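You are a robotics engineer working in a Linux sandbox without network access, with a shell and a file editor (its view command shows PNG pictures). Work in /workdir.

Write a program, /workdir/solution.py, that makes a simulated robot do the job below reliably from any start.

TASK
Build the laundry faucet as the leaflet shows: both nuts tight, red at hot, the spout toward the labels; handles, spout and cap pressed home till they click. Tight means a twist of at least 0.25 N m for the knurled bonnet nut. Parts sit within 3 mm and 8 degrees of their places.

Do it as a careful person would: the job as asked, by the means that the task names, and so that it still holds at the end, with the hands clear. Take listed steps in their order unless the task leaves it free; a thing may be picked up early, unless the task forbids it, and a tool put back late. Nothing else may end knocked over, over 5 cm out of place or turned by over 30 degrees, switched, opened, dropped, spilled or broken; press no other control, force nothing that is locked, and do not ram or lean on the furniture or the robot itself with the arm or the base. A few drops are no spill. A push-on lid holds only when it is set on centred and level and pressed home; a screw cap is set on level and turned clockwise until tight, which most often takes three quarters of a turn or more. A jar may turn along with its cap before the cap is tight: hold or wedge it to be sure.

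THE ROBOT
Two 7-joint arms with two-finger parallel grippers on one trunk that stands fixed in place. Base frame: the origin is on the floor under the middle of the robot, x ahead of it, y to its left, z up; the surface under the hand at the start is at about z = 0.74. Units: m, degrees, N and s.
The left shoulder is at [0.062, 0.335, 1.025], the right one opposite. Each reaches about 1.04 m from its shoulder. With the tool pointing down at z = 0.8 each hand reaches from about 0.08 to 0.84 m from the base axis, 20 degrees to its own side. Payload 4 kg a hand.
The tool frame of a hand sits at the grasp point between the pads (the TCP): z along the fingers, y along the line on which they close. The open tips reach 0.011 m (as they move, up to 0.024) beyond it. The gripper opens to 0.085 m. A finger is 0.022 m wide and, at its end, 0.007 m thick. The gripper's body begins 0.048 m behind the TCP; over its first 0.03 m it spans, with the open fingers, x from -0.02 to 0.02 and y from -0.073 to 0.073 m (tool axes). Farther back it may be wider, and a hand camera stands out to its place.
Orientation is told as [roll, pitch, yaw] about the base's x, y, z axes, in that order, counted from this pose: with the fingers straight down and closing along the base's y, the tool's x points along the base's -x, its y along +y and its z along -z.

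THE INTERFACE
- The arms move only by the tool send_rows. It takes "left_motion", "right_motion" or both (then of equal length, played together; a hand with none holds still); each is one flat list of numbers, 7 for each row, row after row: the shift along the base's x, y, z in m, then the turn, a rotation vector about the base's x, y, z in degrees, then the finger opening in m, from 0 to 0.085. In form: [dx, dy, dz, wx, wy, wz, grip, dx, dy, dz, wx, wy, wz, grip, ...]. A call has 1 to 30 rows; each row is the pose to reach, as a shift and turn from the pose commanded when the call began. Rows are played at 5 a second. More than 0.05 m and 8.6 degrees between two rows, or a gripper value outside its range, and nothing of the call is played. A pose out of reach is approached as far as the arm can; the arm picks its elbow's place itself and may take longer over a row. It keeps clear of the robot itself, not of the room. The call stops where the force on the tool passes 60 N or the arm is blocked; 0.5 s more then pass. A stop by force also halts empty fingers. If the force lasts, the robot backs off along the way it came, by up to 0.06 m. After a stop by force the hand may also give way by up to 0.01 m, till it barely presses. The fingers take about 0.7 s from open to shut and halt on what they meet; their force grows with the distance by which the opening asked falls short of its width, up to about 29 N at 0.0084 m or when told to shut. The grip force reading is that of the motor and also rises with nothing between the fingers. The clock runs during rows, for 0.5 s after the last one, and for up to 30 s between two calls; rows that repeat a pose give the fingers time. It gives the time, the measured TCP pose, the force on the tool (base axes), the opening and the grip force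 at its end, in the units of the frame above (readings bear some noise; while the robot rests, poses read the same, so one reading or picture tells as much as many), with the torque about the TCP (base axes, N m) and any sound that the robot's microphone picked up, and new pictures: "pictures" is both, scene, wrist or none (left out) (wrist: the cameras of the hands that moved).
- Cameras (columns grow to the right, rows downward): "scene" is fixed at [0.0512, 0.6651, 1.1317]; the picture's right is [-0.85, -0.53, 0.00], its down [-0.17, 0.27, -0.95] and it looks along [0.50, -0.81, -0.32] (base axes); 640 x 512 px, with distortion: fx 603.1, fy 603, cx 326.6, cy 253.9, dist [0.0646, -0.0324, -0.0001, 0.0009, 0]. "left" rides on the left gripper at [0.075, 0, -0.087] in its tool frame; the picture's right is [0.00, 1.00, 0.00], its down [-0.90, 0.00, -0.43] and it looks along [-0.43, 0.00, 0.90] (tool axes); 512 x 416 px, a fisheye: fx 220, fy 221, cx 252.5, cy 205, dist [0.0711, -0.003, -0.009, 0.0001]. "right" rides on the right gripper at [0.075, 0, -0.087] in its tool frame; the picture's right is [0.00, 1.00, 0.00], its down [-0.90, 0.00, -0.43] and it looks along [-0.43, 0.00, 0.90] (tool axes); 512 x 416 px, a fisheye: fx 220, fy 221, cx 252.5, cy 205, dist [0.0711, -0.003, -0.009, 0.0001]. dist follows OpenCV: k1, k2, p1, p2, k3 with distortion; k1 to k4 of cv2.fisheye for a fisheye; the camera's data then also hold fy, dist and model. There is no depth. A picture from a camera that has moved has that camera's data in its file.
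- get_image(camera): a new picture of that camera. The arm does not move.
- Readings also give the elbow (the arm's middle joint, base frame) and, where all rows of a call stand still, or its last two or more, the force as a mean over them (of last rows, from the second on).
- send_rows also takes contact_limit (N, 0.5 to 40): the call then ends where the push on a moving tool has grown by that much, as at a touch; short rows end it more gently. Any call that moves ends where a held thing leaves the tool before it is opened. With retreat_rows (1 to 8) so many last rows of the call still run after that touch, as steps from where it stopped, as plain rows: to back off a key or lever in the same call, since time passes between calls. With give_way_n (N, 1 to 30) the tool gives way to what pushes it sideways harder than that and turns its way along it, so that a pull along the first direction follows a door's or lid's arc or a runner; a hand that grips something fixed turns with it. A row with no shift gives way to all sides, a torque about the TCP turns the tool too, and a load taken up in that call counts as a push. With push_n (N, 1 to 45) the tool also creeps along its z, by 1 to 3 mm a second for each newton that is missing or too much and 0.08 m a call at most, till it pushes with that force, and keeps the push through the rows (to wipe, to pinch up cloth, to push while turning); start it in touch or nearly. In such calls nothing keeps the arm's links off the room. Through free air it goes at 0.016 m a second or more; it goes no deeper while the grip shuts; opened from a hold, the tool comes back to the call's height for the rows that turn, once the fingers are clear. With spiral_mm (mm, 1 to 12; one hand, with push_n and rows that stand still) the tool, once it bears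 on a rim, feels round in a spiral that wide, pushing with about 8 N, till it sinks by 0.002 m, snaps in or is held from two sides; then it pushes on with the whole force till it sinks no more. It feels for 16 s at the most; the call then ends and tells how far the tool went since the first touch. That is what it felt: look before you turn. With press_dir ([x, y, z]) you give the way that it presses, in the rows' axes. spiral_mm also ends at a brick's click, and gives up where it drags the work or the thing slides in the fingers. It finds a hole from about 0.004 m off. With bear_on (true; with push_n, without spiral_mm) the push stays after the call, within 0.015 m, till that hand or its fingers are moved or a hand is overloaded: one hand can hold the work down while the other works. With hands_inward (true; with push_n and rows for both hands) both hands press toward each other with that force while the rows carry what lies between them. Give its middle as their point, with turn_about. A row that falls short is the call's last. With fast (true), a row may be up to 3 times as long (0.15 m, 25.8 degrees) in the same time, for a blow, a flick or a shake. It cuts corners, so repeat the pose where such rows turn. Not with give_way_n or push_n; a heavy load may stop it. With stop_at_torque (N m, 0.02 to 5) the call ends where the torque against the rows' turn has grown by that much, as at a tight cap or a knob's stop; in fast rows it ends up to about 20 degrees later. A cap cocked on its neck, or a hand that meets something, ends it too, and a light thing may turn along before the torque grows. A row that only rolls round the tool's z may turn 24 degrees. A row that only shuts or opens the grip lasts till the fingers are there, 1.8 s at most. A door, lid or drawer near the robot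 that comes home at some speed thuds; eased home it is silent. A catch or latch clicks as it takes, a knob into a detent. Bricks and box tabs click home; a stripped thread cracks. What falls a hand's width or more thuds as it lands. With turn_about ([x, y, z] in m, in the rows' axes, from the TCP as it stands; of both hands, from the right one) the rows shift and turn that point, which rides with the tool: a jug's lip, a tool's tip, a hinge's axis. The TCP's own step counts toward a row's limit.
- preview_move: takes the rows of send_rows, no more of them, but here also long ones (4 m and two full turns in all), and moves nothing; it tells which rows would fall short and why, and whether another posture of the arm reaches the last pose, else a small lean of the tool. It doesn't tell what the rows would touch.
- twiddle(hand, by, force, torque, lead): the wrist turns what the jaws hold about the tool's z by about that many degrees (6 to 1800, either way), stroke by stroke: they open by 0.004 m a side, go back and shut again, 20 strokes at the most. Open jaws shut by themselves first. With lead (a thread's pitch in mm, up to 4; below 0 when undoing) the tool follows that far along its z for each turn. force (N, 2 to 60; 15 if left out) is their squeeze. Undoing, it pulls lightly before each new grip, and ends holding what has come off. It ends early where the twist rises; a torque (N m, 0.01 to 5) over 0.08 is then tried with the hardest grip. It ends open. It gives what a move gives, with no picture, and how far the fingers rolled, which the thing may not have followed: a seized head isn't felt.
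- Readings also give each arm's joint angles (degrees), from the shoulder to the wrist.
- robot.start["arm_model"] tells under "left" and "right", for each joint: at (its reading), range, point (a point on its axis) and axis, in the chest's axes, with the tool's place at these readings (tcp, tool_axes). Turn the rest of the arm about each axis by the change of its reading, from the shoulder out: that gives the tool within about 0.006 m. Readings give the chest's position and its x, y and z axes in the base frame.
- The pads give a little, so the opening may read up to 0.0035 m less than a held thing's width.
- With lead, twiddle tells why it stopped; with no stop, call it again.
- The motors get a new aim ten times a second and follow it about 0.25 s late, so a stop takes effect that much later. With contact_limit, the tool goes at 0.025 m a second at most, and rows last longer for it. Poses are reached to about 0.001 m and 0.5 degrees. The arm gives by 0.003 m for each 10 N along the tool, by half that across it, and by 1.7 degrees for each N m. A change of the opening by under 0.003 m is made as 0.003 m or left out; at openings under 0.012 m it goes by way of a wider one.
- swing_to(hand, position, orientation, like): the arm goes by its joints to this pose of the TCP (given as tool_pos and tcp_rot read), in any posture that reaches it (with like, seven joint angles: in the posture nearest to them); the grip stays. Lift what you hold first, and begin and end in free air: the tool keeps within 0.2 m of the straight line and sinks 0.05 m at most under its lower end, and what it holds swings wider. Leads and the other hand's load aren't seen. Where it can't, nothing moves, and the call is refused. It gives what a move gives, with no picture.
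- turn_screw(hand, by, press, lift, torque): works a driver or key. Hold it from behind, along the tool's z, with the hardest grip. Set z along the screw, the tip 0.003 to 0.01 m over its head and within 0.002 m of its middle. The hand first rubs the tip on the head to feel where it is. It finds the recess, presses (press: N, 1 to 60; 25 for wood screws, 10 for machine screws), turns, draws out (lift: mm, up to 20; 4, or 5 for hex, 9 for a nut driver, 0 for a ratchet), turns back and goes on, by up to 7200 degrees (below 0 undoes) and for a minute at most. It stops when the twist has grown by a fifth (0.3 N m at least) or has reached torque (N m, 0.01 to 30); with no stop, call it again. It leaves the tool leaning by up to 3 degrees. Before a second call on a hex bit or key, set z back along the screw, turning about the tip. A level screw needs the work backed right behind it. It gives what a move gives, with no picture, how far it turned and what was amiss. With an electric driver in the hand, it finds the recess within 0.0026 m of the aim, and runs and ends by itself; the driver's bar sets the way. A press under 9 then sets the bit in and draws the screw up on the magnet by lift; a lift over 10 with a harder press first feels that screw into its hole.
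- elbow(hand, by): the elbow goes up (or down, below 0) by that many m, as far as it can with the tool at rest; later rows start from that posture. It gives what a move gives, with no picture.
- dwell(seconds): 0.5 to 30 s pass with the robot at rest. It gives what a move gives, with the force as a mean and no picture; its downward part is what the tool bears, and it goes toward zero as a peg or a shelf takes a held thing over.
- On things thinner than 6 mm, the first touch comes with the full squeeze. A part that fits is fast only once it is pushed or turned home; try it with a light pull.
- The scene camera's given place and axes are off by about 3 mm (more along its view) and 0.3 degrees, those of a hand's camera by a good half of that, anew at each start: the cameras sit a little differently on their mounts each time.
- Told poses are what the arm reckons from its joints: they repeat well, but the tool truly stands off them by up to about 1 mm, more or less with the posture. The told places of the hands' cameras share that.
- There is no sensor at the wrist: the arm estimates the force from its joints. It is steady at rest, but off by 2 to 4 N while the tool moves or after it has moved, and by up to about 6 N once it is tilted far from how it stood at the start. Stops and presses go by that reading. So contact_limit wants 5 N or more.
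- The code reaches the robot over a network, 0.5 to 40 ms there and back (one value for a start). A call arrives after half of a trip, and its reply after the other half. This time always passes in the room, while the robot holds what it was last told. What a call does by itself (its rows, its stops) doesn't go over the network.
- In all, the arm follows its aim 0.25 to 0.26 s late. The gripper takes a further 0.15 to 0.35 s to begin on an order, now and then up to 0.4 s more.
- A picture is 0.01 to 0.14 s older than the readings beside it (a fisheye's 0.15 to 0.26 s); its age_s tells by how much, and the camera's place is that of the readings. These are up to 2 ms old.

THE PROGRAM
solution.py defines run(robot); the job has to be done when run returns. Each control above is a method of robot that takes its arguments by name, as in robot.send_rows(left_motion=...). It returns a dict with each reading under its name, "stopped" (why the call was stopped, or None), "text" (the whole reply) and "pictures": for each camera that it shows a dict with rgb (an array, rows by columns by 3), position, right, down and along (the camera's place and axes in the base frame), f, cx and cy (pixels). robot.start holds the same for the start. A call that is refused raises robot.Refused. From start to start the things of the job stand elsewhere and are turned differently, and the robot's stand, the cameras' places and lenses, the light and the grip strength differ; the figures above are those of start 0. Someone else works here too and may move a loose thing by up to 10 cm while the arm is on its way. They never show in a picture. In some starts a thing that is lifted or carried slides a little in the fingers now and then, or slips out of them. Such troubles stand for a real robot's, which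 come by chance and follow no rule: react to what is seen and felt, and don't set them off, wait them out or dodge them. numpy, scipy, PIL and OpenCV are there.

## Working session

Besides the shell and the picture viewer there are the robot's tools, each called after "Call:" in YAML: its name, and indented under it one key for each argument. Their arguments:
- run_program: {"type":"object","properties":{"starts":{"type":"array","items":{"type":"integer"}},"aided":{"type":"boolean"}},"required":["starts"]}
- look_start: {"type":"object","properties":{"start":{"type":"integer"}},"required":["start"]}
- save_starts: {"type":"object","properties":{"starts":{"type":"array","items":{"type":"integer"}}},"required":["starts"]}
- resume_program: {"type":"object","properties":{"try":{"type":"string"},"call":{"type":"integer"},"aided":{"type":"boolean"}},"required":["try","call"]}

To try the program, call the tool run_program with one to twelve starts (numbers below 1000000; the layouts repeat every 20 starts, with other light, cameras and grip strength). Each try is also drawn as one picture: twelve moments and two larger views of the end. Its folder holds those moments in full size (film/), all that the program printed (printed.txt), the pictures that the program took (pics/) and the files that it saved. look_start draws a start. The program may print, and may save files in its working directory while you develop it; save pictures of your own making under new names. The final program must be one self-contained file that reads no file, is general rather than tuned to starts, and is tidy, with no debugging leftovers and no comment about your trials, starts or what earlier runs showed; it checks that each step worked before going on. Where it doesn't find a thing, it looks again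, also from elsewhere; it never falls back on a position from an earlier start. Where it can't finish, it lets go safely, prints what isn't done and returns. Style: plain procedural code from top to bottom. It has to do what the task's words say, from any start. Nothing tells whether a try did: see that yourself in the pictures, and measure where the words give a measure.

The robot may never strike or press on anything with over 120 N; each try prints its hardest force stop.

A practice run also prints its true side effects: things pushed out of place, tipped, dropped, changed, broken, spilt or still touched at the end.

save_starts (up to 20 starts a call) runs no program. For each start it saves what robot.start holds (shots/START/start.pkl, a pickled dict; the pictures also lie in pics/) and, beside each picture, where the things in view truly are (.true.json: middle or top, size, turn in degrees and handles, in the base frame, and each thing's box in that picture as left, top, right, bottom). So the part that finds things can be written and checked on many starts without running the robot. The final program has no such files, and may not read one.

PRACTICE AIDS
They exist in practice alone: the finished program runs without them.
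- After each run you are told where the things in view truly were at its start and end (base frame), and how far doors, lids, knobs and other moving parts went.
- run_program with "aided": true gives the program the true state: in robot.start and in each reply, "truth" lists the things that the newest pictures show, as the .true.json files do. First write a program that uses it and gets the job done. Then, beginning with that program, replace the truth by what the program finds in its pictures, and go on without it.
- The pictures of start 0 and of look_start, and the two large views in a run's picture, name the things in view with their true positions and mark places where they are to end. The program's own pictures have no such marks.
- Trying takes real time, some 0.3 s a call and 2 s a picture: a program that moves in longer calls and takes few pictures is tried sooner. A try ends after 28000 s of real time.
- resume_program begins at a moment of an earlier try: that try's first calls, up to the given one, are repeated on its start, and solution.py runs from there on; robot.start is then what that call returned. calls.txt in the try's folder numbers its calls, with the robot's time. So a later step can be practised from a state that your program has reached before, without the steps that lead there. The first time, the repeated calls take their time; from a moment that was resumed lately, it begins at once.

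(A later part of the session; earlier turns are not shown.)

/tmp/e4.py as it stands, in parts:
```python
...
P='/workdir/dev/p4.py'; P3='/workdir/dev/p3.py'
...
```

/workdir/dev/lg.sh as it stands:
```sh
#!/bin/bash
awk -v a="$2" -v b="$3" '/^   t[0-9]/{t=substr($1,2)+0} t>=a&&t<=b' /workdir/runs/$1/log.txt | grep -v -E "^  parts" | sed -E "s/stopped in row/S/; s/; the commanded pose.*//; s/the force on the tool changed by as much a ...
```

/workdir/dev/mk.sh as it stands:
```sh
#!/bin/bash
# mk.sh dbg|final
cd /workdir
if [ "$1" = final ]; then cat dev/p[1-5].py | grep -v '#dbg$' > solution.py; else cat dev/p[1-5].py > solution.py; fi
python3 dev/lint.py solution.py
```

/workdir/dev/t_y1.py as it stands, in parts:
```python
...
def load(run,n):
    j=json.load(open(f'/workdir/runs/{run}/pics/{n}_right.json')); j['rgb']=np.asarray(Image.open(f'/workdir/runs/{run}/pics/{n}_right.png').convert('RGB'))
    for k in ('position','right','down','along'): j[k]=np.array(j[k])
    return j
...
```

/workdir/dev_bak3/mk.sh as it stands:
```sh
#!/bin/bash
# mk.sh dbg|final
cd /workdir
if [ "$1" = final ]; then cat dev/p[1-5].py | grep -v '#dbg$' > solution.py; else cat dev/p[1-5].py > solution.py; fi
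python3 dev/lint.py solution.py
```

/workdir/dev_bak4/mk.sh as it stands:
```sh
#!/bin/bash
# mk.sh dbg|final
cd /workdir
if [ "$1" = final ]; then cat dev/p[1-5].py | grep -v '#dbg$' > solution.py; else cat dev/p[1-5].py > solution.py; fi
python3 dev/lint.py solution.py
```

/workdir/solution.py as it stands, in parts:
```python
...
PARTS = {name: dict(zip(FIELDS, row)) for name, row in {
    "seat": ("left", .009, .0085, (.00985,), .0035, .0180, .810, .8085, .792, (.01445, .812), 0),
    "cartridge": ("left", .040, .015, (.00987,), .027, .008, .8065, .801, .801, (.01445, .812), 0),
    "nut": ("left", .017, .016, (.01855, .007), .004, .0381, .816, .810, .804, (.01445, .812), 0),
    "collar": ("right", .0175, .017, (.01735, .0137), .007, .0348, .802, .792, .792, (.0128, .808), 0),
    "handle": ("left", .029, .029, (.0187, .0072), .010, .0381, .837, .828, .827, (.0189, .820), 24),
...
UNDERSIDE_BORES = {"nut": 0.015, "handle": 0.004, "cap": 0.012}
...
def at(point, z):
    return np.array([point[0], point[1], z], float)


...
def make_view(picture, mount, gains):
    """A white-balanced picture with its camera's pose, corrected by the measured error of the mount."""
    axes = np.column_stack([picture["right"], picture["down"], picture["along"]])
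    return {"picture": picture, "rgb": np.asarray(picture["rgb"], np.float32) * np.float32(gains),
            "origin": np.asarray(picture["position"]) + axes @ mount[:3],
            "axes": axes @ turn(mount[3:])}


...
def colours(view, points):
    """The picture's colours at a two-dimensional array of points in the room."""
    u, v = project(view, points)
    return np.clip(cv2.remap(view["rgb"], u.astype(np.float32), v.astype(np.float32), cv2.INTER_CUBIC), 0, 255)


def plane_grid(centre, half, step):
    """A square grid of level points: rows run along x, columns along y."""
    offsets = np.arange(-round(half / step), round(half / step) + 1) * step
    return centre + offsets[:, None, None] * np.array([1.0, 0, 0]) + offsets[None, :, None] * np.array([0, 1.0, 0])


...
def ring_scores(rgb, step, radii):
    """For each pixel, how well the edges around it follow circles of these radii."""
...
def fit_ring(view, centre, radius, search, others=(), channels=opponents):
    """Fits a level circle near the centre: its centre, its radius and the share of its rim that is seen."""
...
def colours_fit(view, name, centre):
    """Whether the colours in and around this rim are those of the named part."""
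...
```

```bash
cd /workdir; grep -E "HOOK|POSE|FALLEN|block|\[-?0\.[0-9], (-?[2-5][0-9]\.[0-9]), |home|reach" runs/042_start1021/log.txt | sed -E "s/stopped in row/S/; s/; the commanded pose[^J]*//; s/the force on the tool changed by as much as was asked/TOUCH/; s/\([a-z]+ hand\): //; s/'contact_limit'/CL/; s/ e \[[^]]*\]//; s/F \[[^]]*\]//; s/  +/ /g" | cut -c1-230
```

```text
 t528.0 r [ 565.6 -359.2 887.8] [-0.2, -24.9, -179.9] w 0.0552 0.0 right joints allow a turn about the tool's z of: [210.0, -180.0] J [8, 55, 27, 56, -17, 97, 15] ELB [0.4, -0.29, 1.26]
 t529.3 r [ 565.7 -358.7 818.7] [-0.3, -25.0, -179.8] w 0.0552 0.0 right joints allow a turn about the tool's z of: [210.0, -190.0] J [9, 60, 28, 60, -19, 90, 16] ELB [0.42, -0.28, 1.23]
 t532.2 r [ 565.8 -359.2 773.9] [-0.3, -25.0, -179.8] w 0.0552 0.0 {CL: 8} right joints allow a turn about the tool's z of: [210.0, -200.0] J [8, 64, 27, 61, -20, 85, 16] ELB [0.44, -0.28, 1.21]
 t533.8 r [ 565.8 -359.2 773.9] [-0.2, -25.0, -179.8] w 0.034 32.3 right joints allow a turn about the tool's z of: [210.0, -200.0] J [8, 64, 27, 61, -20, 85, 16] ELB [0.44, -0.28, 1.21]
 t534.7 r [ 565.7 -359.3 818.9] [-0.1, -25.1, -179.9] w 0.034 32.0 right joints allow a turn about the tool's z of: [210.0, -190.0] J [8, 60, 27, 60, -18, 90, 16] ELB [0.42, -0.28, 1.23]
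 t538.4 r [ 540.4 -359. 816.6] [-0.1, 52.5, 179.9] w 0.034 31.9 right hand out of reach, approached as far as the arm can: row 11 (row 11: joint 4 at its end (1 is at the shoulder); short by 0.002 m and 6.0 degrees) right joints a
 t542.3 r [ 540.8 -359.4 775. ] [0.0, 52.4, 180.0] w 0.034 31.7 {CL: 6.0} right joints allow a turn about the tool's z of: [290.0, -190.0] S 17 TOUCHJ [-33, 65, -35, 144, -7, -74, 36] ELB [0.37, -0.55, 1.2]
 t543.4 r [ 540.8 -359.3 775. ] [0.0, 52.4, 180.0] w 0.0552 0.1 right joints allow a turn about the tool's z of: [290.0, -190.0] J [-33, 65, -35, 144, -7, -74, 36] ELB [0.37, -0.55, 1.2]
 t544.8 r [ 540.4 -358.6 887.2] [0.1, 52.4, 180.0] w 0.0552 0.1 right joints allow a turn about the tool's z of: [280.0, -180.0] J [-43, 42, -51, 144, -23, -53, 41] ELB [0.26, -0.53, 1.34]
 t545.7 r [ 540.4 -358.7 947. ] [0.1, 52.4, -180.0] w 0.0552 0.1 right joints allow a turn about the tool's z of: [280.0, -270.0] J [-50, 28, -56, 140, -28, -35, 40] ELB [0.18, -0.48, 1.4]
 t551.7 r [ 400.2 -340. 1030.5] [0.1, -0.1, -90.1] w 0.0552 0.1 home J [-8, 6, -7, 103, 1, 71, 91] ELB [0.1, -0.34, 1.44]
HOOK collar 1 40 [ 0.55849722 -0.38888587 0.744 ]
 block [ 0.561 -0.3895 0.744 ] 39 [22.8 30. ]
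FALLEN (array([ 0.56097003, -0.3895226 , 0.7614 ]), -141.34019174590992, True)
 block [ 0.5592 -0.3577 0.744 ] 0 [21. 29.]
POSE (array([ 0.55924536, -0.3577131 , 0.7614 ]), -180.0, True)
 t680.9 r [ 550.7 -359. 814. ] [0.0, 44.8, 179.8] w 0.0336 31.5 right joints allow a turn about the tool's z of: [300.0, -280.0] J [3, 40, 12, 140, 14, -45, -11] ELB [0.33, -0.32, 1.35]
 t684.5 r [ 551.6 -358.9 780. ] [-0.3, 45.2, 179.6] w 0.0336 31.9 {CL: 6.0} right joints allow a turn about the tool's z of: [300.0, -290.0] S 15 TOUCHJ [3, 48, 12, 140, 13, -53, -10] ELB [0.37, -0.32, 1.31]
 t685.8 r [ 550.6 -359.6 779.7] [-0.3, 45.2, 179.6] w 0.08 0.0 right joints allow a turn about the tool's z of: [300.0, -290.0] J [2, 48, 12, 140, 13, -53, -10] ELB [0.37, -0.32, 1.31]
 t687.1 r [ 550.3 -359.2 886.5] [-0.3, 45.2, 179.6] w 0.08 0.2 right joints allow a turn about the tool's z of: [290.0, -270.0] J [2, 25, 10, 138, 18, -29, -14] ELB [0.24, -0.33, 1.4]
 t689.0 r [ 550.2 -358.5 945.9] [-0.3, 45.2, 179.6] w 0.08 0.0 right joints allow a turn about the tool's z of: [260.0, -250.0] J [-2, 15, 5, 134, 23, -14, -19] ELB [0.17, -0.34, 1.43]
 t695.3 r [ 400.3 -339.7 1029.6] [-0.1, -0.1, -89.9] w 0.08 0.0 home J [-5, 6, -3, 103, 0, 71, 91] ELB [0.1, -0.34, 1.44]
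 block [ 0.5487 -0.3584 0.744 ] 45 [34.6 36.1]
 block [ 0.4127 -0.3454 0.744 ] 90 [31. 32.]
POSE None
 t748.8 r [ 566.2 -360.5 886.6] [0.1, -24.9, 179.9] w 0.0552 0.1 right joints allow a turn about the tool's z of: [210.0, -190.0] J [7, 55, 23, 56, -14, 97, 13] ELB [0.4, -0.3, 1.26]
 t750.3 r [ 566.1 -359.4 818.8] [0.1, -25.0, 179.9] w 0.0552 0.0 right joints allow a turn about the tool's z of: [210.0, -190.0] J [7, 60, 24, 60, -16, 89, 14] ELB [0.42, -0.29, 1.24]
 t753.3 r [ 565.9 -359.8 773.8] [0.1, -25.0, 179.9] w 0.0552 0.2 {CL: 8} right joints allow a turn about the tool's z of: [210.0, -200.0] J [7, 63, 23, 61, -17, 84, 14] ELB [0.43, -0.29, 1.21]
 t755.1 r [ 566. -359.9 773.6] [0.1, -25.0, 179.9] w 0.0336 31.6 right joints allow a turn about the tool's z of: [210.0, -200.0] J [7, 63, 23, 61, -17, 84, 14] ELB [0.43, -0.29, 1.21]
 t756.0 r [ 566. -360. 819.] [0.2, -24.9, 179.9] w 0.0336 31.5 right joints allow a turn about the tool's z of: [210.0, -190.0] J [7, 59, 23, 60, -16, 89, 13] ELB [0.42, -0.29, 1.24]
 t759.9 r [ 540.9 -359.9 816.5] [0.1, 52.7, -179.9] w 0.0336 31.1 right hand out of reach, approached as far as the arm can: row 11 (row 11: joint 4 at its end (1 is at the shoulder); short by 0.002 m and 5.0 degrees) right joints
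 t763.9 r [ 541.3 -359.6 775. ] [0.1, 53.1, -179.9] w 0.0336 31.4 {CL: 6.0} right joints allow a turn about the tool's z of: [290.0, -190.0] S 18 TOUCHJ [-38, 69, -41, 144, -9, -77, 44] ELB [0.37, -0.58, 1.18]
 t765.2 r [ 541.3 -359.5 775.1] [0.4, 52.6, -179.7] w 0.0552 0.1 right joints allow a turn about the tool's z of: [290.0, -190.0] J [-38, 69, -42, 144, -10, -76, 44] ELB [0.37, -0.57, 1.18]
 t766.7 r [ 540.5 -359.4 887.1] [-0.3, 52.7, 179.8] w 0.0552 0.0 right joints allow a turn about the tool's z of: [290.0, -170.0] J [-48, 48, -60, 144, -28, -57, 50] ELB [0.26, -0.57, 1.31]
 t767.8 r [ 540.7 -359.3 946.9] [-0.2, 52.7, 179.8] w 0.0552 0.0 right joints allow a turn about the tool's z of: [280.0, -270.0] J [-56, 34, -67, 140, -37, -41, 52] ELB [0.18, -0.53, 1.38]
 t774.1 r [ 400.1 -340.1 1030.2] [0.1, 0.1, -89.8] w 0.0552 0.1 home J [-8, 6, -7, 103, 1, 71, 91] ELB [0.1, -0.34, 1.44]
HOOK collar 1 -60 [ 0.54898356 -0.39983411 0.744 ]
 block [ 0.5513 -0.3992 0.744 ] 121 [22.1 29.2]
FALLEN (array([ 0.55128994, -0.39919168, 0.7614 ]), -239.0362434679265, True)
 block [ 0.5607 -0.3583 0.744 ] 0 [21. 27.]
POSE (array([ 0.56074498, -0.35830799, 0.7614 ]), -180.0, True)
 t905.8 r [ 550.6 -360.2 813.2] [0.1, 45.1, -179.9] w 0.034 32.4 right joints allow a turn about the tool's z of: [300.0, -280.0] J [9, 42, 21, 140, 20, -48, -19] ELB [0.34, -0.29, 1.34]
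 t909.1 r [ 551.7 -360.2 779.7] [0.1, 45.1, -179.9] w 0.034 31.5 {CL: 6.0} right joints allow a turn about the tool's z of: [300.0, -290.0] S 14 TOUCHJ [9, 49, 20, 140, 18, -54, -18] ELB [0.38, -0.29, 1.3]
 t910.7 r [ 551.7 -360. 779.6] [0.1, 45.1, -179.9] w 0.0808 0.0 right joints allow a turn about the tool's z of: [300.0, -290.0] J [9, 49, 20, 140, 18, -54, -18] ELB [0.38, -0.29, 1.3]
 t912.8 r [ 550.6 -359.4 886.4] [0.1, 45.1, -179.9] w 0.0808 0.0 right joints allow a turn about the tool's z of: [290.0, -270.0] J [8, 26, 19, 138, 25, -31, -21] ELB [0.24, -0.31, 1.4]
 t913.9 r [ 551. -359.6 946.2] [0.1, 45.1, -179.9] w 0.0808 0.0 right joints allow a turn about the tool's z of: [260.0, -250.0] J [4, 15, 13, 134, 32, -15, -28] ELB [0.17, -0.33, 1.43]
 t920.6 r [ 399.9 -339.8 1029.1] [0.0, 0.0, -90.0] w 0.0808 0.0 home J [-7, 6, -6, 103, 1, 71, 91] ELB [0.1, -0.34, 1.44]
 block [ 0.5499 -0.3595 0.744 ] 45 [34.6 36.1]
POSE None
 t991.2 r [ 400.1 -340. 1030.6] [0.1, 0.1, -90.0] w 0.0552 0.0 home J [-4, 6, -2, 103, 0, 71, 92] ELB [0.1, -0.34, 1.44]
```

```bash
cd /workdir; (echo 'CASES=[("nut",1,40,(0.0,0.0)),("nut",2,-60,(0.0,0.0)),("handle",1,-50,(0.0,0.0)),("handle",2,0,(0.0,0.0))]'; cat dev/h9.tpl) > dev/h9.py; python3 dev/mkres.py 034_start1018 nut hot dev/h9.py; dev/mk.sh dbg
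```

```text
034_start1018 call 149 t 185.1
unused top: []
1304 lines; long: []
```

Call:
resume_program:
  try: "034_start1018"
  call: 149
  aided: true

```text
start 1018: the program ran to its end; ended at 932 s after 486 calls; force stops 0; side effects: none; picture: runs/043_start1018/film.png
truly, at the start (base frame, m): faucet body middle [0.553, -0.066, 0.776], turned 69.0 degrees; rubber valve seat middle [0.501, 0.281, 0.748], turned -94.0 degrees; valve cartridge middle [0.566, 0.276, 0.764], turned -94.0 degrees; red index plug middle [0.479, -0.26, 0.752], turned -90.0 degrees; rubber valve seat middle [0.495, 0.196, 0.748], turned -94.0 degrees; valve cartridge middle [0.56, 0.191, 0.764], turned -94.0 degrees; blue index plug middle [0.479, -0.32, 0.752], turned -90.0 degrees; spout collar middle [0.684, -0.271, 0.753], turned -90.0 degrees; breaker float middle [0.614, -0.271, 0.755], turned -90.0 degrees; knurled bonnet nut middle [0.634, 0.271, 0.752], turned -94.0 degrees; faucet handle middle [0.709, 0.265, 0.758], turned -94.0 degrees; knurled bonnet nut middle [0.627, 0.186, 0.752], turned -94.0 degrees; faucet handle middle [0.702, 0.181, 0.758], turned -94.0 degrees; swing spout middle [0.611, -0.401, 0.786], turned -90.0 degrees; breaker cap middle [0.544, -0.285, 0.76], turned -90.0 degrees; teal spout tray middle [0.584, -0.331, 0.757], turned -90.0 degrees
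truly, at the end (base frame, m): faucet body middle [0.553, -0.066, 0.776], turned 69.0 degrees; valve cartridge middle [0.571, -0.019, 0.821], turned -115.0 degrees; red index plug middle [0.479, -0.26, 0.752], turned -90.0 degrees; valve cartridge middle [0.535, -0.114, 0.821], turned -115.0 degrees; blue index plug middle [0.479, -0.32, 0.752], turned -90.0 degrees; spout collar middle [0.684, -0.271, 0.753], turned -90.0 degrees; breaker float middle [0.614, -0.271, 0.755], turned -90.0 degrees; knurled bonnet nut middle [0.636, 0.271, 0.752], turned -75.0 degrees; faucet handle middle [0.71, 0.266, 0.758], turned -128.0 degrees; knurled bonnet nut middle [0.628, 0.186, 0.752], turned -94.0 degrees; faucet handle middle [0.702, 0.181, 0.758], turned -94.0 degrees; swing spout middle [0.611, -0.401, 0.786], turned -90.0 degrees; breaker cap middle [0.544, -0.285, 0.76], turned -90.0 degrees; teal spout tray middle [0.584, -0.331, 0.757], turned -90.0 degrees; teal valve tray middle [0.603, 0.238, 0.746], turned -94.0 degrees
   set nut [([0.635, 0.271, 0.762], 90), ([0.627, 0.186, 0.752], 0)]
 stand_up True
   after [([0.551, 0.245, 0.752], 0), ([0.627, 0.186, 0.752], 0)]
 found [0.55187376 0.245341   0.744     ]
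   set nut [([0.637, 0.271, 0.752], 180), ([0.628, 0.186, 0.752], 0)]
 stand_up True
   after [([0.55, 0.246, 0.752], 0), ([0.628, 0.186, 0.752], 0)]
 found [0.55146071 0.24612251 0.744     ]
   set handle [([0.707, 0.268, 0.763], 90), ([0.702, 0.181, 0.758], 0)]
 stand_up True
   after [([0.551, 0.246, 0.758], 0), ([0.702, 0.181, 0.758], 0)]
 found [0.55152019 0.24676139 0.744     ]
   set handle [([0.71, 0.267, 0.758], 180), ([0.702, 0.181, 0.758], 0)]
 stand_up True
   after [([0.55, 0.246, 0.758], 0), ([0.702, 0.181, 0.758], 0)]
 found [0.55177201 0.24610939 0.744     ]

Not done: nut (hot), nut (cold), collar (middle), handle (hot), handle (cold), red plug (hot), blue plug (cold), spout (middle), float (middle), cap (middle)
```

```bash
cd /workdir; rm -f dev/p5.py; dev/mk.sh dbg; cat > dev/t_ud.py <<'E'
import sys,glob,pickle,numpy as np,importlib.util,os
os.chdir('/tmp')
spec=importlib.util.spec_from_file_location('s','/workdir/solution.py'); S=importlib.util.module_from_spec(spec); spec.loader.exec_module(S)
S.note=lambda *a:None
res={'cap':[], 'nut':[], 'handle':[]}
for d in sorted(glob.glob('/workdir/runs/03[024]_*')+glob.glob('/workdir/runs/02[6-9]_*')):
    for f in sorted(glob.glob(d+'/v*.pkl')):
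        x=pickle.load(open(f,'rb'))
        if not x[2] or not x[2].endswith(' close') or len(x)<9: continue
        name=x[2][:-6]
        if name not in res: continue
        v=S.make_view(x[0],x[1],x[8]['gains']); P=S.PARTS[name]
        c,r,sh=S.fit_ring(v,S.at(v['origin'],S.TRAY+P['level']),P['radii'][0],0.009,P['radii'][1:])
        if sh>0.48 and abs(r-P['radii'][0])<0.0008 and S.colours_fit(v,name,c):
            rgb=S.colours(v,S.plane_grid(c,0.02,0.0004)); sc=S.ring_scores(rgb,0.0004,(S.UNDERSIDE_BORES[name],))[48:53,48:53].max()
            res[name].append((round(float(sc),2),d[-13:],f[-8:]))
for k,v in res.items():
    v.sort(); print(k,len(v),'median',v[len(v)//2][0],'top',v[-8:])
E
python3 dev/t_ud.py
```

```text
unused top: []
run UNDEFINED {'resumed'}
1270 lines; long: []
cap 31 median 0.04 top [(0.07, '034_start1019', 'v101.pkl'), (0.81, '034_start1016', 'v121.pkl'), (0.83, '034_start1016', 'v107.pkl'), (0.86, '034_start1016', 'v144.pkl'), (0.87, '034_start1016', 'v154.pkl'), (0.88, '034_start1016', 'v126.pkl'), (0.92, '034_start1016', 'v118.pkl'), (0.93, '034_start1016', 'v139.pkl')]
nut 66 median 0.01 top [(0.03, '034_start1022', 'v040.pkl'), (0.03, '034_start1023', 'v039.pkl'), (0.7, '/030_start150', 'v019.pkl'), (0.74, '/030_start150', 'v020.pkl'), (0.75, '/028_start144', 'v023.pkl'), (0.75, '/029_start144', 'v019.pkl'), (0.77, '/029_start144', 'v020.pkl'), (0.79, '/028_start144', 'v024.pkl')]
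handle 62 median 0.25 top [(0.34, '034_start1021', 'v066.pkl'), (0.36, '034_start1013', 'v068.pkl'), (0.36, '034_start1015', 'v070.pkl'), (0.39, '034_start1015', 'v064.pkl'), (0.39, '034_start1017', 'v072.pkl'), (0.8, '/029_start144', 'v036.pkl'), (0.93, '/028_start144', 'v055.pkl'), (0.95, '/029_start144', 'v037.pkl')]
```

Call:
run_program:
  starts: [1100,1101,1102,1103,1104,1105,1106,1107,1108,1109,1110,1111]

```text
start 1100: the program ran to its end; ended at 827 s after 447 calls; force stops 0; side effects: none; picture: runs/044_start1100/film.png
truly, at the start (base frame, m): faucet body middle [0.465, -0.07, 0.776], turned 20.0 degrees; rubber valve seat middle [0.351, 0.24, 0.748], turned -93.0 degrees; valve cartridge middle [0.416, 0.236, 0.764], turned -93.0 degrees; red index plug middle [0.351, -0.34, 0.752], turned -83.0 degrees; rubber valve seat middle [0.346, 0.155, 0.748], turned -93.0 degrees; valve cartridge middle [0.411, 0.151, 0.764], turned -93.0 degrees; blue index plug middle [0.358, -0.399, 0.752], turned -83.0 degrees; spout collar middle [0.556, -0.326, 0.753], turned -83.0 degrees; breaker float middle [0.487, -0.334, 0.755], turned -83.0 degrees; knurled bonnet nut middle [0.484, 0.232, 0.752], turned -93.0 degrees; faucet handle middle [0.559, 0.227, 0.758], turned -93.0 degrees; knurled bonnet nut middle [0.479, 0.147, 0.752], turned -93.0 degrees; faucet handle middle [0.554, 0.142, 0.758], turned -93.0 degrees; swing spout middle [0.5, -0.463, 0.786], turned -83.0 degrees; breaker cap middle [0.419, -0.357, 0.76], turned -83.0 degrees; teal spout tray middle [0.464, -0.397, 0.757], turned -83.0 degrees
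truly, at the end (base frame, m): faucet body middle [0.465, -0.069, 0.776], turned 20.0 degrees; red index plug middle [0.418, -0.087, 0.857], turned -152.0 degrees; blue index plug middle [0.513, -0.052, 0.857], turned -153.0 degrees; spout collar middle [0.465, -0.069, 0.801], turned -152.0 degrees; breaker float middle [0.465, -0.069, 0.874], turned -151.0 degrees; knurled bonnet nut middle [0.513, -0.052, 0.812], turned -11.0 degrees; faucet handle middle [0.418, -0.087, 0.842], turned 17.0 degrees; knurled bonnet nut middle [0.417, -0.087, 0.812], turned -20.0 degrees; faucet handle middle [0.513, -0.051, 0.842], turned 17.0 degrees; swing spout middle [0.488, -0.127, 0.834], turned 21.0 degrees; breaker cap middle [0.465, -0.069, 0.878], turned -152.0 degrees; teal spout tray middle [0.464, -0.397, 0.757], turned -83.0 degrees; teal valve tray middle [0.454, 0.199, 0.746], turned -93.0 degrees
The faucet is built.

start 1101: the program ran to its end; ended at 830 s after 457 calls; force stops 0; side effects: none; picture: runs/044_start1101/film.png
truly, at the start (base frame, m): faucet body middle [0.424, -0.089, 0.776], turned 1.0 degrees; rubber valve seat middle [0.357, 0.219, 0.748], turned -91.0 degrees; valve cartridge middle [0.422, 0.218, 0.764], turned -91.0 degrees; red index plug middle [0.358, -0.311, 0.752], turned -101.0 degrees; rubber valve seat middle [0.355, 0.134, 0.748], turned -91.0 degrees; valve cartridge middle [0.42, 0.133, 0.764], turned -91.0 degrees; blue index plug middle [0.347, -0.37, 0.752], turned -101.0 degrees; spout collar middle [0.558, -0.359, 0.753], turned -101.0 degrees; breaker float middle [0.489, -0.346, 0.755], turned -101.0 degrees; knurled bonnet nut middle [0.49, 0.216, 0.752], turned -91.0 degrees; faucet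 handle middle [0.565, 0.215, 0.758], turned -91.0 degrees; knurled bonnet nut middle [0.488, 0.131, 0.752], turned -91.0 degrees; faucet handle middle [0.563, 0.13, 0.758], turned -91.0 degrees; swing spout middle [0.463, -0.473, 0.786], turned -101.0 degrees; breaker cap middle [0.417, -0.347, 0.76], turned -101.0 degrees; teal spout tray middle [0.448, -0.399, 0.757], turned -101.0 degrees
truly, at the end (base frame, m): faucet body middle [0.424, -0.088, 0.776], turned 1.0 degrees; red index plug middle [0.373, -0.089, 0.857], turned 170.0 degrees; blue index plug middle [0.475, -0.088, 0.857], turned 170.0 degrees; spout collar middle [0.424, -0.088, 0.801], turned 169.0 degrees; breaker float middle [0.424, -0.088, 0.874], turned 170.0 degrees; knurled bonnet nut middle [0.475, -0.088, 0.812], turned -25.0 degrees; faucet handle middle [0.373, -0.089, 0.842], turned -1.0 degrees; knurled bonnet nut middle [0.374, -0.089, 0.812], turned -15.0 degrees; faucet handle middle [0.476, -0.088, 0.842], turned -1.0 degrees; swing spout middle [0.426, -0.15, 0.834], turned 1.0 degrees; breaker cap middle [0.424, -0.088, 0.878], turned 168.0 degrees; teal spout tray middle [0.447, -0.399, 0.757], turned -101.0 degrees; teal valve tray middle [0.461, 0.182, 0.746], turned -91.0 degrees; faucet leaflet middle [0.766, -0.189, 0.873], turned -90.0 degrees
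The faucet is built.

start 1102: the program ran to its end; ended at 780 s after 435 calls; force stops 0; side effects: none; picture: runs/044_start1102/film.png
truly, at the start (base frame, m): faucet body middle [0.593, 0.004, 0.776], turned 88.0 degrees; rubber valve seat middle [0.44, 0.35, 0.748], turned -94.0 degrees; valve cartridge middle [0.504, 0.345, 0.764], turned -94.0 degrees; red index plug middle [0.462, -0.179, 0.752], turned -95.0 degrees; rubber valve seat middle [0.434, 0.265, 0.748], turned -94.0 degrees; valve cartridge middle [0.499, 0.261, 0.764], turned -94.0 degrees; blue index plug middle [0.457, -0.239, 0.752], turned -95.0 degrees; spout collar middle [0.665, -0.206, 0.753], turned -95.0 degrees; breaker float middle [0.595, -0.2, 0.755], turned -95.0 degrees; knurled bonnet nut middle [0.572, 0.341, 0.752], turned -94.0 degrees; faucet handle middle [0.647, 0.336, 0.758], turned -94.0 degrees; knurled bonnet nut middle [0.567, 0.256, 0.752], turned -94.0 degrees; faucet handle middle [0.642, 0.251, 0.758], turned -94.0 degrees; swing spout middle [0.583, -0.33, 0.786], turned -95.0 degrees; breaker cap middle [0.524, -0.21, 0.76], turned -95.0 degrees; teal valve tray middle [0.542, 0.308, 0.746], turned -94.0 degrees
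truly, at the end (base frame, m): faucet body middle [0.593, 0.004, 0.776], turned 88.0 degrees; red index plug middle [0.591, -0.046, 0.857], turned -97.0 degrees; blue index plug middle [0.595, 0.056, 0.857], turned -103.0 degrees; spout collar middle [0.593, 0.005, 0.801], turned -97.0 degrees; knurled bonnet nut middle [0.591, -0.046, 0.812], turned -126.0 degrees; faucet handle middle [0.591, -0.046, 0.842], turned -95.0 degrees; knurled bonnet nut middle [0.594, 0.055, 0.812], turned -114.0 degrees; faucet handle middle [0.594, 0.056, 0.842], turned -95.0 degrees; swing spout middle [0.655, 0.002, 0.834], turned 88.0 degrees; breaker cap middle [0.593, 0.004, 0.878], turned -97.0 degrees; teal valve tray middle [0.542, 0.308, 0.746], turned -94.0 degrees; teal spout tray middle [0.56, -0.258, 0.757], turned -95.0 degrees; hand towel middle [0.127, -0.632, 0.996], its own corners [[0.308, -0.622, 0.824], [-0.042, -0.627, 0.824], [-0.05, -0.653, 0.852], [0.293, -0.647, 0.852]], 7% lying open
The faucet is built.

start 1103: the program ran to its end; ended at 783 s after 445 calls; force stops 0; side effects: none; picture: runs/044_start1103/film.png
truly, at the start (base frame, m): faucet body middle [0.554, -0.082, 0.776], turned 82.0 degrees; rubber valve seat middle [0.461, 0.32, 0.748], turned -93.0 degrees; valve cartridge middle [0.526, 0.317, 0.764], turned -93.0 degrees; red index plug middle [0.433, -0.326, 0.752], turned -83.0 degrees; rubber valve seat middle [0.457, 0.236, 0.748], turned -93.0 degrees; valve cartridge middle [0.522, 0.232, 0.764], turned -93.0 degrees; blue index plug middle [0.44, -0.386, 0.752], turned -83.0 degrees; spout collar middle [0.638, -0.312, 0.753], turned -83.0 degrees; breaker float middle [0.568, -0.32, 0.755], turned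 -83.0 degrees; knurled bonnet nut middle [0.594, 0.313, 0.752], turned -93.0 degrees; faucet handle middle [0.669, 0.309, 0.758], turned -93.0 degrees; knurled bonnet nut middle [0.59, 0.228, 0.752], turned -93.0 degrees; faucet handle middle [0.664, 0.224, 0.758], turned -93.0 degrees; swing spout middle [0.582, -0.449, 0.786], turned -83.0 degrees; breaker cap middle [0.501, -0.343, 0.76], turned -83.0 degrees; teal spout tray middle [0.546, -0.383, 0.757], turned -83.0 degrees
truly, at the end (base frame, m): faucet body middle [0.554, -0.083, 0.776], turned 82.0 degrees; red index plug middle [0.548, -0.133, 0.857], turned -91.0 degrees; blue index plug middle [0.562, -0.032, 0.857], turned -91.0 degrees; spout collar middle [0.555, -0.083, 0.801], turned -90.0 degrees; knurled bonnet nut middle [0.548, -0.133, 0.812], turned -136.0 degrees; faucet handle middle [0.548, -0.133, 0.842], turned -101.0 degrees; knurled bonnet nut middle [0.561, -0.032, 0.812], turned -132.0 degrees; faucet handle middle [0.562, -0.032, 0.842], turned -100.0 degrees; swing spout middle [0.616, -0.092, 0.834], turned 82.0 degrees; breaker cap middle [0.554, -0.083, 0.878], turned -91.0 degrees; teal spout tray middle [0.545, -0.383, 0.757], turned -83.0 degrees; teal valve tray middle [0.564, 0.28, 0.746], turned -93.0 degrees
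The faucet is built.

start 1104: the program ran to its end; ended at 853 s after 475 calls; force stops 0; side effects: none; picture: runs/044_start1104/film.png
truly, at the start (base frame, m): faucet body middle [0.387, 0.077, 0.776], turned -41.0 degrees; rubber valve seat middle [0.297, 0.406, 0.748], turned -89.0 degrees; valve cartridge middle [0.362, 0.407, 0.764], turned -89.0 degrees; red index plug middle [0.274, -0.156, 0.752], turned -87.0 degrees; rubber valve seat middle [0.298, 0.321, 0.748], turned -89.0 degrees; valve cartridge middle [0.363, 0.322, 0.764], turned -89.0 degrees; blue index plug middle [0.277, -0.216, 0.752], turned -87.0 degrees; spout collar middle [0.479, -0.155, 0.753], turned -87.0 degrees; breaker float middle [0.409, -0.159, 0.755], turned -87.0 degrees; knurled bonnet nut middle [0.43, 0.409, 0.752], turned -89.0 degrees; faucet handle middle [0.505, 0.41, 0.758], turned -89.0 degrees; knurled bonnet nut middle [0.431, 0.324, 0.752], turned -89.0 degrees; faucet handle middle [0.506, 0.325, 0.758], turned -89.0 degrees; swing spout middle [0.414, -0.289, 0.786], turned -87.0 degrees; breaker cap middle [0.34, -0.178, 0.76], turned -87.0 degrees; teal spout tray middle [0.382, -0.22, 0.757], turned -87.0 degrees
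truly, at the end (base frame, m): faucet body middle [0.387, 0.077, 0.776], turned -41.0 degrees; red index plug middle [0.348, 0.11, 0.857], turned 142.0 degrees; blue index plug middle [0.426, 0.044, 0.857], turned 142.0 degrees; spout collar middle [0.387, 0.077, 0.801], turned 141.0 degrees; breaker float middle [0.387, 0.077, 0.874], turned 143.0 degrees; knurled bonnet nut middle [0.426, 0.044, 0.812], turned -67.0 degrees; faucet handle middle [0.348, 0.11, 0.842], turned -37.0 degrees; knurled bonnet nut middle [0.349, 0.11, 0.812], turned -59.0 degrees; faucet handle middle [0.426, 0.043, 0.842], turned -40.0 degrees; swing spout middle [0.347, 0.03, 0.834], turned -40.0 degrees; breaker cap middle [0.387, 0.077, 0.878], turned 142.0 degrees; teal valve tray middle [0.402, 0.373, 0.746], turned -89.0 degrees; teal spout tray middle [0.382, -0.22, 0.757], turned -87.0 degrees
The faucet is built.

start 1105: the program ran to its end; ended at 782 s after 434 calls; force stops 0; side effects: none; picture: runs/044_start1105/film.png
truly, at the start (base frame, m): faucet body middle [0.479, 0.052, 0.776], turned 63.0 degrees; rubber valve seat middle [0.338, 0.397, 0.748], turned -99.0 degrees; valve cartridge middle [0.402, 0.387, 0.764], turned -99.0 degrees; red index plug middle [0.326, -0.201, 0.752], turned -80.0 degrees; rubber valve seat middle [0.325, 0.313, 0.748], turned -99.0 degrees; valve cartridge middle [0.389, 0.303, 0.764], turned -99.0 degrees; blue index plug middle [0.337, -0.26, 0.752], turned -80.0 degrees; spout collar middle [0.53, -0.175, 0.753], turned -80.0 degrees; breaker float middle [0.461, -0.187, 0.755], turned -80.0 degrees; knurled bonnet nut middle [0.47, 0.377, 0.752], turned -99.0 degrees; faucet handle middle [0.544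, 0.366, 0.758], turned -99.0 degrees; knurled bonnet nut middle [0.457, 0.293, 0.752], turned -99.0 degrees; faucet handle middle [0.531, 0.282, 0.758], turned -99.0 degrees; swing spout middle [0.482, -0.315, 0.786], turned -80.0 degrees; breaker cap middle [0.395, -0.214, 0.76], turned -80.0 degrees; teal valve tray middle [0.437, 0.347, 0.746], turned -99.0 degrees
truly, at the end (base frame, m): faucet body middle [0.479, 0.052, 0.776], turned 63.0 degrees; red index plug middle [0.456, 0.007, 0.857], turned -107.0 degrees; blue index plug middle [0.502, 0.098, 0.857], turned -107.0 degrees; spout collar middle [0.479, 0.052, 0.801], turned -107.0 degrees; knurled bonnet nut middle [0.502, 0.097, 0.812], turned -154.0 degrees; faucet handle middle [0.502, 0.098, 0.842], turned -126.0 degrees; knurled bonnet nut middle [0.455, 0.007, 0.812], turned -154.0 degrees; faucet handle middle [0.456, 0.007, 0.842], turned -126.0 degrees; swing spout middle [0.534, 0.023, 0.834], turned 62.0 degrees; breaker cap middle [0.479, 0.052, 0.878], turned -107.0 degrees; teal valve tray middle [0.437, 0.347, 0.746], turned -99.0 degrees; teal spout tray middle [0.442, -0.251, 0.757], turned -80.0 degrees
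The faucet is built.

start 1106: the program ran to its end; ended at 793 s after 429 calls; force stops 0; side effects: none; picture: runs/044_start1106/film.png
truly, at the start (base frame, m): faucet body middle [0.448, -0.01, 0.776], turned 128.0 degrees; rubber valve seat middle [0.406, 0.347, 0.748], turned -98.0 degrees; valve cartridge middle [0.471, 0.338, 0.764], turned -98.0 degrees; red index plug middle [0.387, -0.265, 0.752], turned -89.0 degrees; rubber valve seat middle [0.394, 0.263, 0.748], turned -98.0 degrees; valve cartridge middle [0.458, 0.254, 0.764], turned -98.0 degrees; blue index plug middle [0.387, -0.325, 0.752], turned -89.0 degrees; spout collar middle [0.592, -0.272, 0.753], turned -89.0 degrees; breaker float middle [0.522, -0.273, 0.755], turned -89.0 degrees; knurled bonnet nut middle [0.538, 0.328, 0.752], turned -98.0 degrees; faucet handle middle [0.612, 0.317, 0.758], turned -98.0 degrees; knurled bonnet nut middle [0.525, 0.244, 0.752], turned -98.0 degrees; faucet handle middle [0.6, 0.233, 0.758], turned -98.0 degrees; swing spout middle [0.521, -0.403, 0.786], turned -89.0 degrees; breaker cap middle [0.452, -0.289, 0.76], turned -89.0 degrees; teal spout tray middle [0.492, -0.333, 0.757], turned -89.0 degrees
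truly, at the end (base frame, m): faucet body middle [0.448, -0.01, 0.776], turned 127.0 degrees; red index plug middle [0.478, -0.05, 0.857], turned 128.0 degrees; blue index plug middle [0.417, 0.031, 0.857], turned 129.0 degrees; spout collar middle [0.448, -0.009, 0.801], turned 128.0 degrees; knurled bonnet nut middle [0.417, 0.03, 0.812], turned -85.0 degrees; faucet handle middle [0.417, 0.031, 0.842], turned -65.0 degrees; knurled bonnet nut middle [0.479, -0.05, 0.812], turned -84.0 degrees; faucet handle middle [0.479, -0.05, 0.842], turned -65.0 degrees; swing spout middle [0.497, 0.028, 0.834], turned 128.0 degrees; breaker cap middle [0.448, -0.01, 0.878], turned 135.0 degrees; teal spout tray middle [0.492, -0.333, 0.757], turned -89.0 degrees; teal valve tray middle [0.505, 0.297, 0.746], turned -98.0 degrees
The faucet is built.

start 1107: the program ran to its end; ended at 780 s after 432 calls; force stops 0; side effects: none; picture: runs/044_start1107/film.png
truly, at the start (base frame, m): faucet body middle [0.566, -0.029, 0.776], turned -154.0 degrees; rubber valve seat middle [0.434, 0.294, 0.748], turned -89.0 degrees; valve cartridge middle [0.499, 0.294, 0.764], turned -89.0 degrees; red index plug middle [0.453, -0.246, 0.752], turned -93.0 degrees; rubber valve seat middle [0.435, 0.209, 0.748], turned -89.0 degrees; valve cartridge middle [0.5, 0.209, 0.764], turned -89.0 degrees; blue index plug middle [0.449, -0.306, 0.752], turned -93.0 degrees; spout collar middle [0.657, -0.268, 0.753], turned -93.0 degrees; breaker float middle [0.587, -0.264, 0.755], turned -93.0 degrees; knurled bonnet nut middle [0.567, 0.295, 0.752], turned -89.0 degrees; faucet handle middle [0.642, 0.296, 0.758], turned -89.0 degrees; knurled bonnet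 nut middle [0.568, 0.21, 0.752], turned -89.0 degrees; faucet handle middle [0.643, 0.211, 0.758], turned -89.0 degrees; swing spout middle [0.578, -0.394, 0.786], turned -93.0 degrees; breaker cap middle [0.516, -0.275, 0.76], turned -93.0 degrees; teal valve tray middle [0.54, 0.26, 0.746], turned -89.0 degrees
truly, at the end (base frame, m): faucet body middle [0.566, -0.029, 0.776], turned -154.0 degrees; red index plug middle [0.612, -0.007, 0.857], turned -157.0 degrees; blue index plug middle [0.52, -0.05, 0.857], turned -158.0 degrees; spout collar middle [0.566, -0.029, 0.801], turned -158.0 degrees; breaker float middle [0.566, -0.029, 0.874], turned -158.0 degrees; knurled bonnet nut middle [0.52, -0.051, 0.812], turned 2.0 degrees; faucet handle middle [0.612, -0.007, 0.842], turned 26.0 degrees; knurled bonnet nut middle [0.612, -0.007, 0.812], turned -2.0 degrees; faucet handle middle [0.52, -0.051, 0.842], turned 26.0 degrees; swing spout middle [0.539, 0.027, 0.834], turned -155.0 degrees; breaker cap middle [0.566, -0.029, 0.878], turned -158.0 degrees; teal spout tray middle [0.553, -0.322, 0.757], turned -93.0 degrees; teal valve tray middle [0.54, 0.26, 0.746], turned -89.0 degrees; hand towel middle [0.127, -0.682, 0.996], its own corners [[0.308, -0.672, 0.824], [-0.042, -0.677, 0.824], [-0.05, -0.703, 0.852], [0.293, -0.697, 0.852]], 7% lying open
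The faucet is built.

start 1108: the program ran to its end; ended at 859 s after 467 calls; force stops 0; side effects: none; picture: runs/044_start1108/film.png
truly, at the start (base frame, m): faucet body middle [0.615, 0.089, 0.776], turned -158.0 degrees; rubber valve seat middle [0.498, 0.446, 0.748], turned -93.0 degrees; valve cartridge middle [0.563, 0.443, 0.764], turned -93.0 degrees; red index plug middle [0.474, -0.181, 0.752], turned -87.0 degrees; rubber valve seat middle [0.494, 0.361, 0.748], turned -93.0 degrees; valve cartridge middle [0.558, 0.358, 0.764], turned -93.0 degrees; blue index plug middle [0.477, -0.241, 0.752], turned -87.0 degrees; spout collar middle [0.68, -0.182, 0.753], turned -87.0 degrees; breaker float middle [0.61, -0.185, 0.755], turned -87.0 degrees; knurled bonnet nut middle [0.631, 0.439, 0.752], turned -93.0 degrees; faucet handle middle [0.706, 0.435, 0.758], turned -93.0 degrees; knurled bonnet nut middle [0.626, 0.354, 0.752], turned -93.0 degrees; faucet handle middle [0.701, 0.35, 0.758], turned -93.0 degrees; swing spout middle [0.613, -0.315, 0.786], turned -87.0 degrees; breaker cap middle [0.54, -0.203, 0.76], turned -87.0 degrees; teal spout tray middle [0.582, -0.247, 0.757], turned -87.0 degrees
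truly, at the end (base frame, m): faucet body middle [0.581, 0.065, 0.776], turned -158.0 degrees; red index plug middle [0.628, 0.084, 0.857], turned -155.0 degrees; blue index plug middle [0.534, 0.046, 0.857], turned -155.0 degrees; spout collar middle [0.581, 0.065, 0.801], turned -155.0 degrees; breaker float middle [0.581, 0.065, 0.874], turned -154.0 degrees; knurled bonnet nut middle [0.534, 0.046, 0.812], turned -1.0 degrees; faucet handle middle [0.627, 0.084, 0.842], turned 19.0 degrees; knurled bonnet nut middle [0.628, 0.084, 0.812], turned -8.0 degrees; faucet handle middle [0.534, 0.046, 0.842], turned 19.0 degrees; swing spout middle [0.558, 0.123, 0.834], turned -158.0 degrees; breaker cap middle [0.581, 0.065, 0.878], turned -156.0 degrees; hand towel middle [0.177, -0.582, 0.996], its own corners [[0.358, -0.572, 0.824], [0.008, -0.577, 0.824], [0.0, -0.603, 0.852], [0.343, -0.596, 0.852]], 7% lying open; teal spout tray middle [0.582, -0.247, 0.757], turned -88.0 degrees; teal valve tray middle [0.601, 0.405, 0.746], turned -93.0 degrees
The faucet is built.

start 1109: the program ran to its end; ended at 818 s after 452 calls; force stops 0; side effects: none; picture: runs/044_start1109/film.png
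truly, at the start (base frame, m): faucet body middle [0.461, 0.01, 0.776], turned -9.0 degrees; rubber valve seat middle [0.388, 0.316, 0.748], turned -87.0 degrees; valve cartridge middle [0.453, 0.319, 0.764], turned -87.0 degrees; red index plug middle [0.386, -0.224, 0.752], turned -86.0 degrees; rubber valve seat middle [0.393, 0.231, 0.748], turned -87.0 degrees; valve cartridge middle [0.458, 0.235, 0.764], turned -87.0 degrees; blue index plug middle [0.389, -0.284, 0.752], turned -86.0 degrees; spout collar middle [0.591, -0.221, 0.753], turned -86.0 degrees; breaker float middle [0.521, -0.225, 0.755], turned -86.0 degrees; knurled bonnet nut middle [0.521, 0.323, 0.752], turned -87.0 degrees; faucet handle middle [0.596, 0.327, 0.758], turned -87.0 degrees; knurled bonnet nut middle [0.526, 0.238, 0.752], turned -87.0 degrees; faucet handle middle [0.6, 0.242, 0.758], turned -87.0 degrees; swing spout middle [0.527, -0.355, 0.786], turned -86.0 degrees; breaker cap middle [0.452, -0.244, 0.76], turned -86.0 degrees; teal spout tray middle [0.495, -0.287, 0.757], turned -86.0 degrees
truly, at the end (base frame, m): faucet body middle [0.461, 0.01, 0.776], turned -9.0 degrees; red index plug middle [0.411, 0.017, 0.857], turned 176.0 degrees; blue index plug middle [0.512, 0.002, 0.857], turned 175.0 degrees; spout collar middle [0.461, 0.009, 0.801], turned 175.0 degrees; breaker float middle [0.461, 0.009, 0.874], turned -171.0 degrees; knurled bonnet nut middle [0.411, 0.017, 0.812], turned -28.0 degrees; faucet handle middle [0.412, 0.017, 0.842], turned 3.0 degrees; knurled bonnet nut middle [0.511, 0.002, 0.812], turned -21.0 degrees; faucet handle middle [0.512, 0.002, 0.842], turned -5.0 degrees; swing spout middle [0.451, -0.051, 0.834], turned -10.0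 degrees; breaker cap middle [0.461, 0.01, 0.878], turned 175.0 degrees; teal spout tray middle [0.493, -0.287, 0.757], turned -87.0 degrees; teal valve tray middle [0.495, 0.287, 0.746], turned -87.0 degrees; hand towel middle [0.077, -0.632, 0.996], its own corners [[0.258, -0.622, 0.824], [-0.092, -0.627, 0.824], [-0.1, -0.653, 0.852], [0.243, -0.647, 0.852]], 7% lying open
The faucet is built.

start 1110: the program ran to its end; ended at 851 s after 442 calls; force stops 0; side effects: none; picture: runs/044_start1110/film.png
truly, at the start (base frame, m): faucet body middle [0.403, -0.063, 0.776], turned 16.0 degrees; rubber valve seat middle [0.326, 0.246, 0.748], turned -87.0 degrees; valve cartridge middle [0.391, 0.25, 0.764], turned -87.0 degrees; red index plug middle [0.354, -0.372, 0.752], turned -88.0 degrees; rubber valve seat middle [0.331, 0.161, 0.748], turned -87.0 degrees; valve cartridge middle [0.396, 0.165, 0.764], turned -87.0 degrees; blue index plug middle [0.357, -0.432, 0.752], turned -88.0 degrees; spout collar middle [0.56, -0.373, 0.753], turned -88.0 degrees; breaker float middle [0.49, -0.376, 0.755], turned -88.0 degrees; knurled bonnet nut middle [0.459, 0.253, 0.752], turned -87.0 degrees; faucet handle middle [0.534, 0.257, 0.758], turned -87.0 degrees; knurled bonnet nut middle [0.463, 0.168, 0.752], turned -87.0 degrees; faucet handle middle [0.538, 0.172, 0.758], turned -87.0 degrees; swing spout middle [0.493, -0.506, 0.786], turned -88.0 degrees; breaker cap middle [0.42, -0.394, 0.76], turned -88.0 degrees; teal spout tray middle [0.462, -0.437, 0.757], turned -88.0 degrees
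truly, at the end (base frame, m): faucet body middle [0.403, -0.062, 0.776], turned 15.0 degrees; red index plug middle [0.354, -0.077, 0.857], turned -163.0 degrees; blue index plug middle [0.452, -0.049, 0.857], turned -163.0 degrees; spout collar middle [0.403, -0.063, 0.801], turned -163.0 degrees; breaker float middle [0.403, -0.062, 0.874], turned -162.0 degrees; knurled bonnet nut middle [0.452, -0.049, 0.812], turned -18.0 degrees; faucet handle middle [0.354, -0.076, 0.842], turned 19.0 degrees; knurled bonnet nut middle [0.354, -0.076, 0.812], turned -9.0 degrees; faucet handle middle [0.452, -0.049, 0.842], turned 19.0 degrees; swing spout middle [0.418, -0.123, 0.834], turned 14.0 degrees; breaker cap middle [0.403, -0.062, 0.878], turned -162.0 degrees; teal spout tray middle [0.462, -0.437, 0.757], turned -88.0 degrees; teal valve tray middle [0.433, 0.217, 0.746], turned -87.0 degrees
The faucet is built.

start 1111: the program ran to its end; ended at 821 s after 429 calls; force stops 0; side effects: none; picture: runs/044_start1111/film.png
truly, at the start (base frame, m): faucet body middle [0.561, -0.035, 0.776], turned -17.0 degrees; rubber valve seat middle [0.507, 0.313, 0.748], turned -92.0 degrees; valve cartridge middle [0.572, 0.311, 0.764], turned -92.0 degrees; red index plug middle [0.496, -0.254, 0.752], turned -82.0 degrees; rubber valve seat middle [0.504, 0.228, 0.748], turned -92.0 degrees; valve cartridge middle [0.569, 0.226, 0.764], turned -92.0 degrees; blue index plug middle [0.504, -0.313, 0.752], turned -82.0 degrees; spout collar middle [0.7, -0.236, 0.753], turned -82.0 degrees; breaker float middle [0.631, -0.246, 0.755], turned -82.0 degrees; knurled bonnet nut middle [0.64, 0.309, 0.752], turned -92.0 degrees; faucet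 handle middle [0.715, 0.307, 0.758], turned -92.0 degrees; knurled bonnet nut middle [0.637, 0.224, 0.752], turned -92.0 degrees; faucet handle middle [0.712, 0.222, 0.758], turned -92.0 degrees; swing spout middle [0.646, -0.375, 0.786], turned -82.0 degrees; breaker cap middle [0.563, -0.27, 0.76], turned -82.0 degrees; teal valve tray middle [0.611, 0.275, 0.746], turned -92.0 degrees
truly, at the end (base frame, m): faucet body middle [0.561, -0.035, 0.776], turned -17.0 degrees; red index plug middle [0.513, -0.02, 0.857], turned 171.0 degrees; blue index plug middle [0.61, -0.05, 0.857], turned 171.0 degrees; spout collar middle [0.561, -0.035, 0.801], turned 172.0 degrees; breaker float middle [0.561, -0.035, 0.874], turned 171.0 degrees; knurled bonnet nut middle [0.512, -0.02, 0.812], turned -41.0 degrees; faucet handle middle [0.513, -0.02, 0.842], turned -20.0 degrees; knurled bonnet nut middle [0.609, -0.05, 0.812], turned -45.0 degrees; faucet handle middle [0.61, -0.05, 0.842], turned -19.0 degrees; swing spout middle [0.542, -0.094, 0.834], turned -17.0 degrees; breaker cap middle [0.561, -0.035, 0.878], turned 171.0 degrees; teal spout tray middle [0.609, -0.309, 0.757], turned -82.0 degrees; teal valve tray middle [0.611, 0.275, 0.746], turned -92.0 degrees
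The faucet is built.
```

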